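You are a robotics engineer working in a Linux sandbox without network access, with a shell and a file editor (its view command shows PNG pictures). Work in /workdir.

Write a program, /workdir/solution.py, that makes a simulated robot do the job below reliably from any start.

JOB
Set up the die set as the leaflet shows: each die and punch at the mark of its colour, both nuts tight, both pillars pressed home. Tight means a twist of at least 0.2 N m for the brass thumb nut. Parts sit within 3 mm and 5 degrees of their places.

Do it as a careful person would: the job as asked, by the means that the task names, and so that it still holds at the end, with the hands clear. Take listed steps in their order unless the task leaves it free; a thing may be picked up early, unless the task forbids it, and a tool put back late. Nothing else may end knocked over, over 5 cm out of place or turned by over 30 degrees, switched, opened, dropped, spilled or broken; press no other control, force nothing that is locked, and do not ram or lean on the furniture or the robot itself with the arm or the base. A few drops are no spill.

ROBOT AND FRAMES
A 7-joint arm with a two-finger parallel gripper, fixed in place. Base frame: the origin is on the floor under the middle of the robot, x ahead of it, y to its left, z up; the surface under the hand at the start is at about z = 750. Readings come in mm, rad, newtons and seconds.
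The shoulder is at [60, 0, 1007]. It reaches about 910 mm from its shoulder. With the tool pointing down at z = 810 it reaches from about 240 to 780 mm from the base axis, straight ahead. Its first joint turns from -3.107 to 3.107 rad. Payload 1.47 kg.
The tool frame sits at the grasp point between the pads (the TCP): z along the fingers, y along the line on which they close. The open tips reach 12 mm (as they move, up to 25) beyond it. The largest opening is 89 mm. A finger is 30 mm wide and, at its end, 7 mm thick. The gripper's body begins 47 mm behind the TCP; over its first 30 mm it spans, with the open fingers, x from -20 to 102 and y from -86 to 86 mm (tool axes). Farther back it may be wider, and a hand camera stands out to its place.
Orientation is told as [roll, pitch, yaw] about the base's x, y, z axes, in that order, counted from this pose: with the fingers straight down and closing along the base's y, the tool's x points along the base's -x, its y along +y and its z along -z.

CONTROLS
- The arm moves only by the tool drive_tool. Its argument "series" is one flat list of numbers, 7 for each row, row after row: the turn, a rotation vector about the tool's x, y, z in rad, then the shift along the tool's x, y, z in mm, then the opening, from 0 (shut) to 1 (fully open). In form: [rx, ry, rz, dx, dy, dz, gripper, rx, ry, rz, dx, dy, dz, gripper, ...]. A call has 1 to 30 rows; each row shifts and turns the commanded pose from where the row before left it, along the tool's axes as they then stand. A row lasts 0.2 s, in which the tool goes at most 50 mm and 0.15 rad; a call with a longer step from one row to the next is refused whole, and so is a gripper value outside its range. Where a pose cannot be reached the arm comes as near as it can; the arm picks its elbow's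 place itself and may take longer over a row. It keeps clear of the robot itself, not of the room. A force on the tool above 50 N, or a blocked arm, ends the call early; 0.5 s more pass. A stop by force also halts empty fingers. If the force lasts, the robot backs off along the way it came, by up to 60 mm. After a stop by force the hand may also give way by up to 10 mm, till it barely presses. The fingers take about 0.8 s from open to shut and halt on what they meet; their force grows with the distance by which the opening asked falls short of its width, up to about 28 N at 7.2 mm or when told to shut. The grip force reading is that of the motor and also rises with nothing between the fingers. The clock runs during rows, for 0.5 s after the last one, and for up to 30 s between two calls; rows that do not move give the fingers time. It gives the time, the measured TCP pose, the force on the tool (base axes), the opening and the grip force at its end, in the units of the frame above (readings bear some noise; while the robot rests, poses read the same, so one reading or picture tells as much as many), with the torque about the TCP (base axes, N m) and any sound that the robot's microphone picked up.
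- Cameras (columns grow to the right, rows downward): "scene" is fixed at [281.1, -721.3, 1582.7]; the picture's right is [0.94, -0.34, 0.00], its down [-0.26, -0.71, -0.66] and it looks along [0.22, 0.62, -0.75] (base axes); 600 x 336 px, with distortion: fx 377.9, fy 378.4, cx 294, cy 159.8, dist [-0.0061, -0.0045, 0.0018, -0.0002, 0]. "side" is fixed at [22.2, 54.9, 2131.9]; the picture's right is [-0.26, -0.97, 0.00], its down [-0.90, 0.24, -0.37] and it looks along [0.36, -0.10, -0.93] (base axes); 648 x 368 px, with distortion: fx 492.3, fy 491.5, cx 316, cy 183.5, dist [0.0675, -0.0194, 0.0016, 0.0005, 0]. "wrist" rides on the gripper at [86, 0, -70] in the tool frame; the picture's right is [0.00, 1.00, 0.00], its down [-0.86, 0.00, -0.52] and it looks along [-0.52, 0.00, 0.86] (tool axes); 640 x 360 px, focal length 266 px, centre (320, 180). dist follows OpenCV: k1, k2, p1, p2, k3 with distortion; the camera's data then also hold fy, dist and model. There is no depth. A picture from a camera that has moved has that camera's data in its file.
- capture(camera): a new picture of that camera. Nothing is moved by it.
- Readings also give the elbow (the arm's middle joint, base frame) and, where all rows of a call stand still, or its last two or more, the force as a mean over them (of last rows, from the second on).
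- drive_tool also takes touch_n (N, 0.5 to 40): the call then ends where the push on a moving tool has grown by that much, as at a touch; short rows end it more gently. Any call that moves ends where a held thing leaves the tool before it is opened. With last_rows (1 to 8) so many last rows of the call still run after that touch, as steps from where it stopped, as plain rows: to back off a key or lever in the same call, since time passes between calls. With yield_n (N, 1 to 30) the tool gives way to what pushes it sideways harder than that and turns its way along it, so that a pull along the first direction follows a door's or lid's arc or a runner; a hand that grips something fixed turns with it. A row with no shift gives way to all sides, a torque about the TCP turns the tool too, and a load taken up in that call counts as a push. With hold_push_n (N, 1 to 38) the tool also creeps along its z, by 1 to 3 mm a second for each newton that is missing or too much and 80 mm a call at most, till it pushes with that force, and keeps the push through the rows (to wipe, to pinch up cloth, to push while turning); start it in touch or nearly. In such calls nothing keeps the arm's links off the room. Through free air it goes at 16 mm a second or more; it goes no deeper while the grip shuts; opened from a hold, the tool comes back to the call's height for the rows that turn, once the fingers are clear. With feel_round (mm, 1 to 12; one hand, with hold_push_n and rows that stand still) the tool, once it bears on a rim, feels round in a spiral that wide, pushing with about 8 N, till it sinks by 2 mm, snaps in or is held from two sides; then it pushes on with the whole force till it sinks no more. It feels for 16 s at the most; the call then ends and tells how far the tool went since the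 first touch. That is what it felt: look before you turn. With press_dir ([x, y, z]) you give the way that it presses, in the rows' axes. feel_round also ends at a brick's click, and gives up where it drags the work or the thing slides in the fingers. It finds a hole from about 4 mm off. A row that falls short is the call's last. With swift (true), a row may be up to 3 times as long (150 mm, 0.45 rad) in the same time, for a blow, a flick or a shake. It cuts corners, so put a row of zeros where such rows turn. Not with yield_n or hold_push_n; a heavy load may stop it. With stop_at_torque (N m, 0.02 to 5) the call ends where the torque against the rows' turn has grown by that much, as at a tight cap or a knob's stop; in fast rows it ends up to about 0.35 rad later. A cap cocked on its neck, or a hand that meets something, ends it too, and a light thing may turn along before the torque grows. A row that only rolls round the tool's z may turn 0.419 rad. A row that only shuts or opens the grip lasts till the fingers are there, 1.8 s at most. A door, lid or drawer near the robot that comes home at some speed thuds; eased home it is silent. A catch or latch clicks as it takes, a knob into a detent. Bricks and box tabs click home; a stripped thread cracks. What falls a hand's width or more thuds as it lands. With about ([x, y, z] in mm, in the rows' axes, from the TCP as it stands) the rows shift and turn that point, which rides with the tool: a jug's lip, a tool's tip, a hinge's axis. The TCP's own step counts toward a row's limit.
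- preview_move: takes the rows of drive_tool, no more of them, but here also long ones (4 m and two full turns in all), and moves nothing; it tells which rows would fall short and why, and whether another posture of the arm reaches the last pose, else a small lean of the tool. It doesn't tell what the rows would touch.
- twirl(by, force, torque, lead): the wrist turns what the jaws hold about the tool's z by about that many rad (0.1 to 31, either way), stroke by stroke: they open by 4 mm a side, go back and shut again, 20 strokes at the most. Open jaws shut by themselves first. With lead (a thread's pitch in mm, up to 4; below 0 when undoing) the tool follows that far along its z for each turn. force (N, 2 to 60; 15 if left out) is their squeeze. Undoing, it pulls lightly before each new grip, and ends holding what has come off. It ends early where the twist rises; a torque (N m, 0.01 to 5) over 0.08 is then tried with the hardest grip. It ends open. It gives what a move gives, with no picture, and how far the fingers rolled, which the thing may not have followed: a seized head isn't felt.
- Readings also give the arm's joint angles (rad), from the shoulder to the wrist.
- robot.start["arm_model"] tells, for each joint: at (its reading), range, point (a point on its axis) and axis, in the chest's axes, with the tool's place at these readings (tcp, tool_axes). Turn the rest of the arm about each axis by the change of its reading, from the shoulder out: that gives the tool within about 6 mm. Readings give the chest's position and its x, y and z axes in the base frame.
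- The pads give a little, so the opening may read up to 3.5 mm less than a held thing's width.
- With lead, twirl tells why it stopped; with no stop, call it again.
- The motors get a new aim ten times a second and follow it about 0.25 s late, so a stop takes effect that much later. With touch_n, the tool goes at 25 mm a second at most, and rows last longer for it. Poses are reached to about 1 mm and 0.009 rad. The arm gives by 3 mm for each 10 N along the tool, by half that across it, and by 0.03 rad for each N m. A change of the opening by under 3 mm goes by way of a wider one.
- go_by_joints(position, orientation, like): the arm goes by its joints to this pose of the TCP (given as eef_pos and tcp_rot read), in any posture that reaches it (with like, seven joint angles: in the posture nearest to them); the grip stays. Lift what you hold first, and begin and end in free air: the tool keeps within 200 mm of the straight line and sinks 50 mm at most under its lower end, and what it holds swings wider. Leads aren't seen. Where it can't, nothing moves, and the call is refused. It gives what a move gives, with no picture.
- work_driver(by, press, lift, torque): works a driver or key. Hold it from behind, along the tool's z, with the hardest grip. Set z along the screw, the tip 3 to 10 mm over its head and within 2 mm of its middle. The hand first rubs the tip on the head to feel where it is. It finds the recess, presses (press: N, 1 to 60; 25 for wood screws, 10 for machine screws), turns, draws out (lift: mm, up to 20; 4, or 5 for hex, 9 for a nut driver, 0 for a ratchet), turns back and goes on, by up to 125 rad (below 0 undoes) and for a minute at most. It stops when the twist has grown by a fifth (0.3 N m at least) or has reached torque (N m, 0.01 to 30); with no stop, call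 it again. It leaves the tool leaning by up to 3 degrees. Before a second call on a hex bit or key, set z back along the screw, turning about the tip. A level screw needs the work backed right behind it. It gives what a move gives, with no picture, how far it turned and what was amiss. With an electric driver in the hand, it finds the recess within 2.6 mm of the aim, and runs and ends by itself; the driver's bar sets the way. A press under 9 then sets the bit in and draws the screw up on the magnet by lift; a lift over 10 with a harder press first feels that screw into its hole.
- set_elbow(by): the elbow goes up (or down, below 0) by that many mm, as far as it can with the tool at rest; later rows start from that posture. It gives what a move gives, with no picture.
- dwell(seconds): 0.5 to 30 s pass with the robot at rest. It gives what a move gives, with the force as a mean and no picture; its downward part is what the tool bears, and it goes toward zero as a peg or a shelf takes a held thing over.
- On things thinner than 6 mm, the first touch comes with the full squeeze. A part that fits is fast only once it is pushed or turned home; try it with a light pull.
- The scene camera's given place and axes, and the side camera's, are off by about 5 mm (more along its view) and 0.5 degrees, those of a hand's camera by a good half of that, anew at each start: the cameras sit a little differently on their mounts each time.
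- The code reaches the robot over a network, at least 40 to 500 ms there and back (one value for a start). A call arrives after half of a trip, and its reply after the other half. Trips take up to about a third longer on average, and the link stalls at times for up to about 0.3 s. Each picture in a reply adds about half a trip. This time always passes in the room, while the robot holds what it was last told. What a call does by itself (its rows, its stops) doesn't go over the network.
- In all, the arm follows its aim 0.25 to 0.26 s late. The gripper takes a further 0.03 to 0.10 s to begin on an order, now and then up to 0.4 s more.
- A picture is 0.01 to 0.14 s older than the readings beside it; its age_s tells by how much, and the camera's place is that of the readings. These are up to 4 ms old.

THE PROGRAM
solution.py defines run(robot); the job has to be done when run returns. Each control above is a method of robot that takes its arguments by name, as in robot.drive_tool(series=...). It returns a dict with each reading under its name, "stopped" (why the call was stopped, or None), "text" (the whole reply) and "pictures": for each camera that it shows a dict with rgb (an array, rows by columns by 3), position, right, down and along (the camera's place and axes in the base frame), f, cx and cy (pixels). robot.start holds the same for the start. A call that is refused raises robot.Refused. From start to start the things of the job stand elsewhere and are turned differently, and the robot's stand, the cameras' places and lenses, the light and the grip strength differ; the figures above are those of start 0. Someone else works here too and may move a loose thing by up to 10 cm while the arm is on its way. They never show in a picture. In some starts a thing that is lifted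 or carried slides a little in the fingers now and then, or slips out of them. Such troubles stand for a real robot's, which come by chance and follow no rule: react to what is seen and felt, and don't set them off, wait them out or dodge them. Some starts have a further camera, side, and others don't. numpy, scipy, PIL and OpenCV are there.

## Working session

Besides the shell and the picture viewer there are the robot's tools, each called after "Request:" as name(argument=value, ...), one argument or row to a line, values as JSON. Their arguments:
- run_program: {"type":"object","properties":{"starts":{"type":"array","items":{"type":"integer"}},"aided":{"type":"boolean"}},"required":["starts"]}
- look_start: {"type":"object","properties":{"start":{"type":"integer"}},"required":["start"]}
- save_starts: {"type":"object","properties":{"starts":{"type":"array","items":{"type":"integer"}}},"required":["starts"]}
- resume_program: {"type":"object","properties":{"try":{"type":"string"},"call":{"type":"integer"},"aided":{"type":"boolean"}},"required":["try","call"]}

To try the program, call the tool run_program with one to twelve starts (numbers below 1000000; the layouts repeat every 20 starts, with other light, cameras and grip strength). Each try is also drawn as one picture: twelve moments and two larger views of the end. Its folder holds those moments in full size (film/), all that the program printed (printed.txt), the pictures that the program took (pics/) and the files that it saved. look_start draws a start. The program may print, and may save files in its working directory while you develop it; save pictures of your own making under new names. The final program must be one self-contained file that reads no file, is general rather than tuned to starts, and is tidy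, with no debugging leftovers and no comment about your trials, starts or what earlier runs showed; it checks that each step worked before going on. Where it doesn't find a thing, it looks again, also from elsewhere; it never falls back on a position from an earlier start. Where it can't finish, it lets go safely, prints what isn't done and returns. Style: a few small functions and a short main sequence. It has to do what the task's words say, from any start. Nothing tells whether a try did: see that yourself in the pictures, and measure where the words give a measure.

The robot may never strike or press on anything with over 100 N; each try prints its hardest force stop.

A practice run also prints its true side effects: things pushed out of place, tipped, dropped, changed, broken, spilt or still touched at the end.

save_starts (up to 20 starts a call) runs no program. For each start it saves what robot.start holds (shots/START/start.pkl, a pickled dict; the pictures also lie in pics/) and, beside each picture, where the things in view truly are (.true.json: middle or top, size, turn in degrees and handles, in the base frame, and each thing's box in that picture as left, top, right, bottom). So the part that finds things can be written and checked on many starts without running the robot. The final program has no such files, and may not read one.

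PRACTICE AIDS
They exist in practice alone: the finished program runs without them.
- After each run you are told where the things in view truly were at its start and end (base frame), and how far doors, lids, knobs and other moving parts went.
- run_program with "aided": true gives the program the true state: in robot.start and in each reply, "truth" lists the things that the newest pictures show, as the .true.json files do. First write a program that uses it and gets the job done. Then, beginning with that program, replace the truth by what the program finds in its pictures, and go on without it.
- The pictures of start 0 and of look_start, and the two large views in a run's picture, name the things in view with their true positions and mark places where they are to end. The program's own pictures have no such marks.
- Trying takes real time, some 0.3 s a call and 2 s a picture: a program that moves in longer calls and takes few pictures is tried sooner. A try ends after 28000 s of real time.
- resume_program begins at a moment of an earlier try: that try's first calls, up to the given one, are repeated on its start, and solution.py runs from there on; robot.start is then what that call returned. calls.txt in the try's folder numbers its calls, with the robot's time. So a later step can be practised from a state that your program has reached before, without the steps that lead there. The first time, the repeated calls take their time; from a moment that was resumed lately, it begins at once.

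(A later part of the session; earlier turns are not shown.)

```bash
cd /workdir && ls dev tmp | head -150 && wc -l dev/p*.py
```

```text
dev:
build.sh
collect.py
data.py
geo.py
lib0.py
mock.py
mont.py
off.py
p1_arm.py
p2_kit.py
p3_see.py
p4_find.py
p5_plan.py
p6_cell.py
p7_job.py
rv.py
sim.py
x_cmd.py
x_collect.py
x_drop.py
x_log.py
x_phys.py
x_pil.py
x_punch.py
x_relieve.py
x_slip.py
x_tw.py

tmp:
a.png
a.txt
al.py
allplans.sh
b.png
b.txt
c.py
cal.py
dev_bak18
dev_bak23
dev_bak24
dev_bak25
dev_bak26
dev_bak28
dev_bak29
dr.py
e24.py
e25.py
e26.py
e27.py
e28.py
e29.py
e30.py
e31.py
e40.py
e41.py
e42.py
e43.py
e44.py
e45.py
e46.py
e50.py
e51.py
e52.py
ev.sh
events.py
felt.py
grips.py
he0.npy
j.py
j2.py
kin.py
lay0.pkl
lay1.pkl
lay11.pkl
lay12.pkl
lay14.pkl
lay15.pkl
lay16.pkl
lay17.pkl
lay18.pkl
lay19.pkl
lay2.pkl
lay3.pkl
lay4.pkl
lay5.pkl
lay6.pkl
lay7.pkl
lay8.pkl
lay9.pkl
leaf0.pkl
leaf1.pkl
leaf11.pkl
leaf12.pkl
leaf14.pkl
leaf15.pkl
leaf16.pkl
leaf17.pkl
leaf18.pkl
leaf19.pkl
leaf2.pkl
leaf3.pkl
leaf4.pkl
leaf5.pkl
leaf6.pkl
leaf7.pkl
leaf8.pkl
leaf9.pkl
leaflets.pkl
lg.sh
log.txt
mock.txt
o.py
o1.txt
o2.py
o2.txt
o3.py
ortho.py
pd.py
plan_old.txt
plans.py
pv.py
regrip.py
slips.py
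sp.py
spacers.pkl
sub.py
sum.py
sum.txt
t1.py
t10.py
t11.py
t12.py
t13.py
t2.py
t20.py
t21.py
t22.py
t3.py
t30.py
t31.py
t32.py
t33.py
t34.py
t4.py
t40.py
t41.py
t42.py
t43.py
t5.py
  238 dev/p1_arm.py
  169 dev/p2_kit.py
  188 dev/p3_see.py
  218 dev/p4_find.py
  184 dev/p5_plan.py
  176 dev/p6_cell.py
  216 dev/p7_job.py
 1389 total
```

```bash
cd /workdir && cat dev/p7_job.py
```

```text
# ---------------------------------------------------------------- handling

TORQUES = (0.3, 0.3, 0.3, 0.27, 0.25, 0.25, 0.23)  # N m; less is asked once a weak grip has done its utmost
PRESS_FIT = 8.5  # how far a pillar stands proud before it is pressed


def pick(bench, part, plan):
    """Grips the part; gives its pose in the tool's frame."""
    arm = bench.arm
    bench.travel(drawn_back(plan.take, part.shape.clearance + 10), plan.width + 7)
    untouched = arm.move(plan.take, step=4.5, touch=5)
    log_arm(arm, "at take", plan.take)  # dev
    if norm((arm.pose - plan.take)[:3, 3]) > (3.5 if untouched else 1.2):
        raise Trouble("the fingers met something")
    arm.grip(0)
    if not arm.holds(plan.width):
        arm.grip(max(plan.width, arm.gap) + 7)
        raise Trouble("the grip missed")
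    return inv(plan.grasp @ shift(*(inv(plan.take) @ arm.pose)[:3, 3] * (1, 0, 1)))


def lift(arm, part, held):
    """Lifts the part without forcing it. A plate that is cocked on its pins is levelled first."""
    pose = arm.wanted @ held
    if part.shape.slab and norm((pose - part.goal)[:2, 3]) < 6:
        pose = pose @ swing(Z, pose[2, :3])
    if not arm.move(pose @ inv(held), shift(0, 0, 30) @ pose @ inv(held), step=5, touch=12):
        raise Trouble("it is stuck")


def carry(bench, part, held, tool, depth, proud):
    """Takes the part to a place this deep and lowers it till it bears; if it stands too proud, feels its way in."""
    arm = bench.arm
    lift(arm, part, held)
    bench.travel(shift(0, 0, depth + 0.6 * part.shape.clearance) @ tool, 0, part, held)
    log_held(bench, part, held)  # dev
    arm.move(shift(0, 0, -6) @ tool, step=3, touch=5)
    log_arm(arm, "down", tool)  # dev
    for force, feel, tolerance in ((6, None, 1), (10, 4, 2), (13, 4, 2.5)):
        if arm.above(tool) > proud + tolerance:
            arm.press(force, feel=feel)
            log_arm(arm, "felt" if feel else "pushed", tool)  # dev
        if norm((arm.pose - tool)[:2, 3]) > 9:
            raise Trouble("it slid past its place")
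    arm.relax()


def transfer(bench, part, plan):
    """Carries out a plan. A part that can't be seated is put back where it was."""
    arm = bench.arm
    log_plan(part, plan)  # dev
    part.failed_widths += (plan.width,)  # till it has worked
    held = pick(bench, part, plan)
    leave, proud = plan.leave @ inv(held @ plan.grasp), PRESS_FIT if part.kind == "pillar" and plan.final else 0
    try:
        carry(bench, part, held, leave, plan.depth, proud)
        if (proud or arm.above(leave) > max(2.5, plan.depth - 8)) and not arm.caught():
            raise Trouble("it would not go in")
        part.stops, part.failed_widths = part.stops + (not plan.final), ()
    except Trouble:
        if arm.gap > 5:
            carry(bench, part, held, plan.take, 20, 8)
        raise
    finally:
        part.pose = arm.pose @ held
    arm.grip(plan.width + 5)
    arm.rise(part.shape.clearance, step=5)


def let_go(arm):
    """Sets down whatever the fingers hold and takes them away."""
    if arm.gap > arm.opening + 5:
        arm.move(shift(0, 0, 20 - arm.wanted[2, 3]) @ arm.wanted, step=3, touch=4)
        arm.grip(arm.gap + 6)
    arm.rise(40, step=6)


def come_down_on(bench, part, height, gap):
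    """Brings the fingers, pointing down, over the part's place; gives the pose with their tips at that height."""
    yaws = np.radians(range(0, 360, 10))
    tools = np.array([part.goal @ shift(0, 0, height + tip_reach(gap)) @ hand_down(yaw) for yaw in yaws])
    tool = tools[np.argmin(np.minimum(bench.arm.strain(tools), 9) - 0.1 * tools[:, 0, 0])]
    bench.travel(drawn_back(tool, 30), gap)
    return tool


def twirl_down(arm, tool, height):
    """Twirls till the nut takes the torque, with the fingers clear of the guide plate's rings."""
    for torque in TORQUES:
        stopped = arm.call("twirl", by=25, lead=1.25, torque=torque)["stopped"] or ""
        log_arm(arm, f"twirl {torque}", tool)  # dev
        arm.opening, clear = arm.gap, arm.above(tool) > -2
        arm.unwind()
        if clear and "torque asked for" in stopped:
            return True
        height = max(2.5, height - 3) if clear else height + 1
        arm.raise_elbow()
        arm.move(drawn_back(tool, height), step=4)
    return False


def tighten(bench, nut):
    """Runs the nut down its stud, and looks whether it is seated. One that proves to be hub up is taken off."""
    arm, height = bench.arm, max(2.5, nut.pose[2, 3] - nut.goal[2, 3])
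    tool = come_down_on(bench, nut, 7, 32)
    arm.move(drawn_back(tool, height), step=4, touch=5)
    arm.grip(0)
    if arm.holds(nut.shape.width):
        tight, nut.pose = twirl_down(arm, tool, height), nut.goal
        arm.rise(25, step=5)
        bench.inspect(nut)
        return tight and apart(nut.shape, nut.pose, nut.goal) < 2.5
    arm.grip(32)
    nut.pose = nut.goal @ shift(0, 0, nut.shape.height) @ turn(X * np.pi)
    relocate(bench, nut)
    return False


def press_home(bench, pillar):
    """Presses on the pillar's top with shut fingers; it is home if it snapped in or stands that low."""
    arm, tool = bench.arm, come_down_on(bench, pillar, PILLAR_LENGTH, 0)
    arm.move(drawn_back(tool, -4), step=3, touch=4)
    heard = arm.press(9, 14, 19, 24, stroke=-unit(arm.measured[:3, 3] * (1, 1, 0)))  # the arm gives outward
    proud = arm.above(tool)
    log_arm(arm, "pressed " + str("snap" in heard), tool)  # dev
    arm.rise(25, step=5)
    return abs(proud) < (2.5 if "snap" in heard else 1)


FASTENINGS = {"nut": (tighten, 11), "pillar": (press_home, 4)}  # how a part is made fast, and from how near its place


def roll(bench, part):
    """Rolls a lying part a little way under the shut fingers."""
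    arm = bench.arm
    tool, stroke = plan_roll(Room(arm, bench.others(part)), part)
    bench.travel(drawn_back(tool, 30), 0)
    arm.move(drawn_back(tool, -3), step=2.5, touch=3)
    log_arm(arm, f"roll {stroke}", tool)  # dev
    arm.press(4, stroke=stroke)
    log_arm(arm, "rolled", tool)  # dev
    arm.rise(20, step=5)
    part.pose = shift(*stroke / 2) @ part.pose


def relocate(bench, part):
    """Moves the part on; where it can't be gripped, moves a neighbour that is in the way, or rolls it clear."""
    def plan_for(mover, *without):
        return make_plan(Room(bench.arm, bench.others(mover, *without)), mover, aside=mover.kind != part.kind)

    def distance(other):
        return norm((apply(other.pose, other.shape.points) - part.head)[:, :2], axis=1).min()
    near = sorted((p for p in bench.others(part) if not p.done and distance(p) < 120), key=distance)
    if plan := plan_for(part):
        return transfer(bench, part, plan)
    for count, other in enumerate(near, 1):
        if plan_for(part, *near[:count]):
            bench.inspect(other)
            if plan := plan_for(other):
                return transfer(bench, other, plan)
    roll(bench, part)


def advance(bench, part):
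    """Does the next thing that the part needs."""
    distance = apart(part.shape, part.pose, part.goal)
    fasten, near = FASTENINGS.get(part.kind, (None, 0))
    if distance < near:
        part.done = fasten(bench, part)
        if not part.done:
            raise Trouble("it is not fast")
    elif distance < 2.5:
        part.done = True
    else:
        relocate(bench, part)


def attempt(bench, part):
    """Looks at the part and advances it. After a mishap the hand is freed, and next time stock is taken instead."""
    try:
        bench.inspect(part)
        if bench.upset:
            bench.take_stock()
        else:
            advance(bench, part)
    except Trouble as trouble:
        print(f"{part}: {trouble}")
        log("TROUBLE", part, trouble)  # dev
        log_arm(bench.arm, "trouble", np.eye(4))  # dev
        part.troubles, bench.upset = part.troubles + 1, True
        with suppress(Trouble):
            let_go(bench.arm)
            bench.arm.home()


def assemble(bench, steps):
    """Works at the first unfinished step, its tipped parts first, till all are done or the tries run out."""
    steps = [sorted(step, key=lambda p: p.pose is None or p.pose[2, 2] > 0.9) for step in steps]
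    for _ in range(150):
        waiting = next(filter(None, ([part for part in step if not part.done] for step in steps)), None)
        if not waiting or min(part.troubles for part in waiting) >= 9:
            return
        attempt(bench, min(waiting, key=lambda part: part.troubles // 3))


def run(robot):
    bench = Bench(robot)
    try:
        assemble(bench, bench.survey())
        bench.look(np.array([-60, 0, 0]), 380)
    except Trouble as trouble:
        print(f"Stopped: {trouble}.")
    undone = [str(part) for part in bench.parts if not part.done] if bench.leaflet in bench.parts else ["everything"]
    print("Not done: " + ", ".join(undone) if undone else "The die set is put together.")
```

```bash
cd /workdir && cat dev/p1_arm.py dev/p2_kit.py
```

```text
"""Sets up the die set: dies, spacers, guide plate, nuts, pillars, sleeves, punches, striker.

Lengths are in mm. Poses are 4 x 4 matrices in the kit's frame, whose origin lies on the
table under the middle of the die base, with y along the row of pockets and z up.
"""
from contextlib import suppress
from dataclasses import dataclass
from functools import lru_cache
from itertools import product

import cv2
import numpy as np
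from numpy.linalg import inv, norm
from scipy import ndimage
from scipy.optimize import linear_sum_assignment
from scipy.spatial.transform import Rotation

X, Y, Z = np.eye(3)


class Trouble(Exception):
    """A step did not work out; it may be tried again."""


# ---------------------------------------------------------------- geometry

def unit(v):
    return v / np.maximum(norm(v, axis=-1, keepdims=True), 1e-9)


def dot(a, b):
    return (a * b).sum(-1)


def ramp(value, easy, limit):
    """A cost: 0 up to the easy value, 1 at the limit, infinite beyond it."""
    return np.where(value > limit, np.inf, np.maximum(value - easy, 0) / (limit - easy))


def shift(*v):
    T = np.eye(4)
    T[:3, 3] = v
    return T


def turn(rotvec):
    T = np.eye(4)
    T[:3, :3] = cv2.Rodrigues(np.asarray(rotvec, float))[0]
    return T


def rotvec(T):
    return Rotation.from_matrix(T[:3, :3]).as_rotvec()


def apply(T, points):
    return points @ np.swapaxes(T[..., :3, :3], -1, -2) + T[..., None, :3, 3]


def heading(angle):
    return np.array([np.cos(angle), np.sin(angle), 0.0])


def swing(a, b):
    """The shortest turn that takes direction a to direction b."""
    axis = np.cross(a, b)
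    return turn((unit(axis) if norm(axis) > 1e-9 else X) * np.arctan2(norm(axis), a @ b))


def hand_down(yaw):
    return turn(Z * yaw) @ turn(Y * np.pi)


def drawn_back(tool, distance):
    """The tool's pose moved up, in the plane of its pads."""
    return shift(*distance * unit(Z - tool[2, 1] * tool[:3, 1])) @ tool


def glide(A, B, step, twist=0.12):
    """Poses from A to B. The yaw goes by way of 180 degrees, the middle of the wrist's range."""
    def numbers(T):
        lean = swing(-Z, T[:3, 2])
        y = (lean.T @ T)[:3, 1]
        ahead = np.arctan2(T[1, 3], T[0, 3])
        return np.r_[T[:3, 3], rotvec(lean), (np.arctan2(-y[0], y[1]) - ahead) % (2 * np.pi) + ahead]
    a, b = numbers(A), numbers(B)
    count = int(max(norm((b - a)[:3]) / step, (norm((b - a)[3:6]) + abs(b - a)[6]) / twist)) + 1
    return [shift(*v[:3]) @ turn(v[3:6]) @ hand_down(v[6]) for v in np.linspace(a, b, count + 1)[1:]]


# ---------------------------------------------------------------- the arm

FULL_GAP = 88.8
SHOULDER = np.array([60, 0, 1007])


class Arm:
    """Moves the tool to poses given in the kit's frame, and keeps the newest readings."""

    def __init__(self, robot):
        self.robot = robot
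        self.kit, self.mount = shift(620, 0, 750), np.eye(4)
        self.read(robot.start)
        self.aim, self.opening = self.measured, self.gap

    def read(self, reply):
        roll, pitch, yaw = reply["tcp_rot"]
        self.measured = shift(*reply["eef_pos"]) @ turn(Z * yaw) @ turn(Y * pitch) @ turn(X * roll) @ hand_down(0)
        self.gap, self.joints = reply["finger_gap"], list(reply["joint angles"])
        self.force = reply.get("mean force", reply["ft_force"])
        self.reply = reply  # dev
        return reply

    def call(self, control, **arguments):
        try:
            return self.read(getattr(self.robot, control)(**{k: v for k, v in arguments.items() if v is not None}))
        except self.robot.Refused as refusal:
            raise Trouble(refusal) from None

    @property
    def pose(self):
        return inv(self.kit) @ self.measured

    @property
    def wanted(self):
        return inv(self.kit) @ self.aim

    def above(self, T):
        return self.pose[2, 3] - T[2, 3]

    def strain(self, T):
        """How awkward tool poses are for the arm with its elbow up; infinite if out of reach."""
        T = self.kit @ T
        z = T[..., :3, 2]
        behind = T[..., :3, 3] - 247 * z - SHOULDER
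        forearm, bend = behind * (1, 1, 0), 1
        for _ in range(3):
            offset = unit(forearm - dot(forearm, z)[..., None] * z)
            wrist = behind - 76 * offset
            far, out = norm(wrist, axis=-1, keepdims=True), unit(wrist)
            down = unit(out * out[..., 2:] - Z)
            droop = np.arccos(np.clip((far ** 2 + 351 ** 2 - 298 ** 2) / (2 * far * 351), -1, 1)) + 0.22
            forearm = (np.cos(droop) + 0.3) * out + np.sin(droop) * down
            bend = np.minimum(bend, dot(np.cos(droop) * down - np.sin(droop) * out, z))
        return (ramp(far[..., 0], 610, 642) + ramp(-far[..., 0], -300, -225) + ramp(-bend, -0.55, -0.15)
                + ramp(-dot(T[..., :3, 0], offset), 0.4, 0.87))

    def go_by_joints(self, aim, like):
        angles = Rotation.from_matrix((aim @ hand_down(0))[:3, :3]).as_euler("xyz")
        self.call("go_by_joints", position=aim[:3, 3].tolist(), orientation=angles.tolist(), like=like)
        self.aim = aim

    def home(self):
        """Goes up, and from there to the middle of every joint's range."""
        with suppress(Trouble):
            self.move(shift(0, 0, max(0, 260 - self.wanted[2, 3])) @ self.wanted)
        if self.pose[2, 3] < 170:
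            raise Trouble("the arm can't rise")
        self.go_by_joints(shift(480, 0, 1050) @ hand_down(np.pi), [0, 0, 0, 1.6, 0, 1.6, 0])

    def true_up(self, tolerance=0):
        """Rows are relative, so their small errors add up; this commands the pose afresh."""
        if norm((self.aim - self.measured)[:3, 3]) >= tolerance:
            with suppress(Trouble):
                self.go_by_joints(self.aim, self.joints)

    def relax(self):
        """Aims at where the tool is, so that it pushes on nothing."""
        self.aim = self.measured
        self.true_up()

    def raise_elbow(self):
        if abs(self.joints[2]) > 0.35:
            self.call("set_elbow", by=300)

    def flipped(self):
        """Whether shoulder or wrist has gone over backwards, from where its joints soon reach their limits."""
        return any(self.joints[bend] < 0 and abs(self.joints[roll]) > 1.3 for bend, roll in ((1, 2), (5, 4)))

    def unwind(self):
        """Rolls the hand back to the middle of the wrist's range."""
        self.drive([turn(-self.joints[6] / 10 * Z)] * 10)
        self.relax()

    def drive(self, steps, **options):
        rows = [[*rotvec(S), *S[:3, 3], min(1, self.opening / FULL_GAP)] for S in steps]
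        return self.call("drive_tool", series=np.ravel(rows).tolist(), **options)

    def move(self, *goals, step=40, rest=1, touch=None):
        """Goes through the goals and comes to rest; False if the call was stopped on the way."""
        path, gap = [self.aim], self.gap
        for goal in goals:
            path += glide(path[-1], self.kit @ goal, step)
        for first in range(0, len(path) - 1, 30 - rest):
            leg = path[first:first + 31 - rest]
            steps = [inv(A) @ B for A, B in zip(leg, leg[1:])] + [np.eye(4)] * rest
            stopped = self.drive(steps, touch_n=touch)["stopped"]
            if stopped and "row's line" in stopped:
                line = [T for A, B in zip(leg, leg[1:]) for T in glide(A, B, 0.3)]
                self.aim = min(line, key=lambda T: norm((T - self.measured)[:3, 3]))
            elif stopped or norm((leg[-1] - self.measured)[:3, 3]) > 9 + norm(self.force):
                self.relax()
                raise Trouble(stopped or "the arm fell short")
            else:
                self.aim = leg[-1]
            if self.opening == 0 and 5 < self.gap < gap - 5:
                raise Trouble("it slid in the fingers")
            if stopped:
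                return False
        return True

    def rise(self, distance, step=8):
        """Goes up, in the plane of the pads."""
        return self.move(drawn_back(self.wanted, distance), step=step)

    def grip(self, opening):
        self.opening = opening
        self.drive([np.eye(4)] * 2)

    def holds(self, width):
        return self.opening == 0 and -max(4.5, width / 6) < self.gap - width < 2.5

    def caught(self):
        """Whether the held thing resists being moved to either side, as in a hole."""
        here, pushes = self.wanted, []
        for aside in (4, -4, 0):
            self.move(here @ shift(0, aside, 0), step=1.5, rest=3)
            pushes.append(self.force @ self.measured[:3, 1])
        log("   caught", np.array(pushes))  # dev
        return pushes[1] - pushes[0] > 3

    def press(self, *forces, feel=None, stroke=0 * X):
        """Pushes down with each force in turn, feeling round or stroking if asked; gives what the robot tells."""
        axes = self.pose[:3, :3]
        steps, down = [shift(*stroke @ axes / 10)] * 10, (-Z @ axes).tolist()
        told = [self.drive(steps, hold_push_n=force, feel_round=feel, press_dir=down)["text"] for force in forces]
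        self.relax()
        return " ".join(told)


# ---------------------------------------------------------------- shapes

HUES = {"red": 2, "orange": 21, "yellow": 43, "green": 127, "blue": 217}
COLOURS = ["red", "yellow", "green", "blue"]
BOARD, BASE_TOP = 12, 36
PILLAR_LENGTH = 110.5
THREAD = 7.5  # how far above its seat a nut takes to the thread
POCKETS, STUDS, PILLAR_HOLES = (54, 18, -18, -54), (88, -88), (122, -122)
RACK_HOLES = [(35, y) for y in (200, 255, 310, 365)]
PILLAR_SEATS = np.array([(35, -245, 12), (35, -315, 12), (0, 122, 20), (0, -122, 20)])  # in the stand, in the base

# What is built onto the kit's board, as boxes: x from, x to, y from, y to, top.
FIXTURES = ([(-194, 94, -397, 397, BOARD), (-48, 48, -140, 140, BASE_TOP),
             (18, 52, 184, 381, 36), (18, 52, -332, -228, 28), (-130, 75, 443, 600, 8)]
            + [(-57, 57, y - 18, y + 18, 21) for y in (-131, 131)]
            + [(-61, -49, y - 6, y + 6, 21) for _, y in RACK_HOLES]
            + [(-4, 4, y - 4, y + 4, 81) for y in STUDS]
            + [(-160, -116, y - 5, y + 5, 20) for y in (-350, -214, -78, 78)])


class Shape:
    """A rigid thing: drums round its z axis, maybe a slab, and samples of its edges.

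    A drum is (radius, from z, to z, look); the last one is the thing's head. A slab is (half x, half y, height).
    Circles (radius, y, z, look) and rectangles (x, y, z, half x, half y, look) are outlines on its faces.
    An edge's look says what lies inside it: the thing's "colour", "bare" of that colour, "dark",
    or metal of any shade ("steel", "brass").
    """

    def __init__(self, drums=(), circles=(), slab=None, rectangles=(), lying_tilt=0.0, reversible=False):
        self.drums, self.slab, self.lying_tilt, self.reversible = drums, slab, lying_tilt, reversible
        samples = []

        def ring(radius, centre, face, mode, look, count=24):
            for out in map(heading, (np.arange(count) + 0.5) * 2 * np.pi / count):
                samples.append((centre + radius * out, out, face * Z, mode, look))

        def frame(half_x, half_y, centre, face, mode, look):
            for side, (out, reach, half) in product((1, -1), ((X, half_x, half_y), (Y, half_y, half_x))):
                for along in np.outer(np.linspace(2 - half, half - 2, int(half / 4) + 4), np.cross(Z, out)):
                    samples.append((centre + side * reach * out + along, side * out, face * Z, mode, look))
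        for radius, low, high, look in drums:
            ring(radius - 0.25, (low + 0.25) * Z, -1, "rim", look)
            ring(radius - 0.25, (high - 0.25) * Z, 1, "rim", look)
            for z in np.arange(low + 2, high - 1, 3):
                ring(radius, z * Z, 0, "side", look, 36)
        for radius, y, z, look in circles:
            ring(radius, y * Y + z * Z, 1 if z else -1, "flat", look, 16)
        for x, y, z, half_x, half_y, look in rectangles:
            frame(half_x, half_y, (x, y, z), 1, "flat", look)
        for z, face in ((0, -1), (12, 1)) if slab else ():
            frame(*slab[:2], z * Z, face, "rim", "steel")
        self.points, self.outs, self.faces, modes, self.looks = map(np.array, zip(*samples))
        self.rim, self.side = modes == "rim", modes == "side"
        self.tangents = np.where(self.side[:, None], Z, np.cross(Z, self.outs))
        self.radius, self.neck, self.height = drums[-1][:3] if drums else (0, 0, 12)
        self.head = (self.neck + self.height) / 2
        self.tipped = [turn(X * side * (np.pi / 2 - lying_tilt)) @ shift(0, 0, -self.height / 2) for side in (1, -1)]
        self.long, self.clearance = bool(slab) or self.height > 60, max(30, self.height - 35)
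        self.width = 2 * (slab[0] if slab else self.radius)

    def lowest(self, T):
        return apply(T, self.points)[:, 2].min() - 0.25


SHAPES = {
    "die": Shape([(12, 0, 19.7, "steel"), (12.4, 19.7, 30, "colour")], [(8, 0, 30, "bare")]),
    "punch": Shape([(3.3, 0, 6.5, "steel"), (6, 6.5, 39, "steel"), (11.7, 39, 52.4, "colour")], lying_tilt=0.19),
    "sleeve": Shape([(10.8, 0, 24, "colour")], [(6.5, 0, z, "dark") for z in (0, 24)], reversible=True),
    "spacer": Shape([(10, 0, 18, "dark")], [(4.9, 0, z, "dark") for z in (0, 18)], reversible=True),
    "nut": Shape([(7, 0, 4.7, "brass"), (12.7, 4.7, 14, "colour")], [(3.9, 0, z, "dark") for z in (0, 14)]),
    "pillar": Shape([(7, 0, 16, "steel"), (10, 16, 20, "steel"), (4.7, 109, PILLAR_LENGTH, "steel"),
                     (7, 20, 104, "steel")], [(4.4, 0, PILLAR_LENGTH, "steel")], lying_tilt=-0.035),
    "guide plate": Shape([], [(5.3, y, 12, "dark") for y in STUDS] + [(7, y, 12, "steel") for y in POCKETS],
                         (24, 106, 16), [(0, 0, 12, 24, 106, "steel")]),
    "striker plate": Shape([(12.5, 12, 42, "steel")], [(8.5, y, 12, "dark") for y in PILLAR_HOLES],
                           (22, 140, 12), [(0, 0, 12, 22, 140, "steel")]),
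    "leaflet": Shape([], [], (210, 150, 12), [(0, 0, 12, 210, 150, "steel"), (130, -100, 12, 69, 11.3, "dark")]),
}


def apart(shape, A, B):
    """How far two poses of a part differ, at the worse end of its slab or head."""
    ends = np.outer((1, -1), shape.slab[1] * Y) if shape.slab else np.outer((shape.neck, shape.height), Z)
    a, b = apply(A, ends), apply(B, ends)
    return min(norm(a - c, axis=1).max() for c in [b] + [b[::-1]] * bool(shape.slab or shape.reversible))


@dataclass(eq=False)
class Part:
    kind: str
    colour: str
    goal: np.ndarray
    pose: np.ndarray = None
    done: bool = False
    stops: int = 0
    troubles: int = 0
    failed_widths: tuple = ()

    @property
    def shape(self):
        return SHAPES[self.kind]

    @property
    def head(self):
        """The middle of the piece by which the part is found and gripped."""
        return self.pose[:3, 3] + self.shape.head * self.pose[:3, 2]

    def __str__(self):
        return f"{self.colour} {self.kind}" if self.kind in ("die", "punch") else self.kind


def leaflet(colours):
    """The leaflet's steps, each a list of parts with their places."""
    steps = [("die", colours, POCKETS, 18), ("spacer", ["dark"] * 2, STUDS, 36),
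             ("guide plate", ["dark"], [0], 54), ("nut", ["yellow"] * 2, STUDS, 66),
             ("pillar", ["dark"] * 2, PILLAR_HOLES, 20), ("sleeve", ["orange"] * 4, POCKETS, 66),
             ("punch", colours, POCKETS, 51), ("striker plate", ["dark"], [0], 104)]
    return [[Part(kind, colour, shift(0, y, z)) for colour, y in zip(tints, ys)] for kind, tints, ys, z in steps]


def box(xs, ys, zs):
    return np.array(list(product(xs, ys, zs)), float)


def tip_reach(gap):
    return np.interp(gap, [31, 45, 67, 89], [25.1, 23.6, 19.7, 12.4])


CIRCLE = np.array([heading(a) for a in np.arange(20) * np.pi / 10])


class Relief:
    """How high things stand, on a grid of 1 mm."""
    ORIGIN = np.array([520, 700])

    def __init__(self, parts=()):
        self.top = np.zeros((900, 1400), np.float32)
        for x0, x1, y0, y1, top in FIXTURES:
            self.add(box((x0, x1), (y0, y1), [top]))
        for part in parts:
            shape = part.shape
            for radius, low, high, _ in shape.drums:
                self.add(apply(part.pose, np.vstack([radius * CIRCLE + z * Z for z in (low, high)])))
            if shape.slab:
                half_x, half_y, thick = shape.slab
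                cuts = np.linspace(-half_y, half_y, 2 + int(20 * abs(part.pose[2, 1])))
                for ys in zip(cuts, cuts[1:]):
                    self.add(apply(part.pose, box((-half_x, half_x), ys, (0, thick))))

    def add(self, points):
        outline = cv2.convexHull(np.round(points[:, 1::-1] + self.ORIGIN[::-1]).astype(np.int32))
        layer = cv2.fillConvexPoly(np.zeros_like(self.top), outline, float(points[:, 2].max()))
        np.maximum(self.top, layer, out=self.top)

    def cells(self, points):
        index = np.clip(np.round(points[..., :2] + self.ORIGIN), 0, np.array(self.top.shape) - 1).astype(int)
        return index[..., 0], index[..., 1]

    def under(self, points):
        return self.top[self.cells(points)]

    def free(self, points):
        return points[..., 2] > cv2.dilate(self.top, np.ones((7, 7)))[self.cells(points)]


GROUND = Relief()
```

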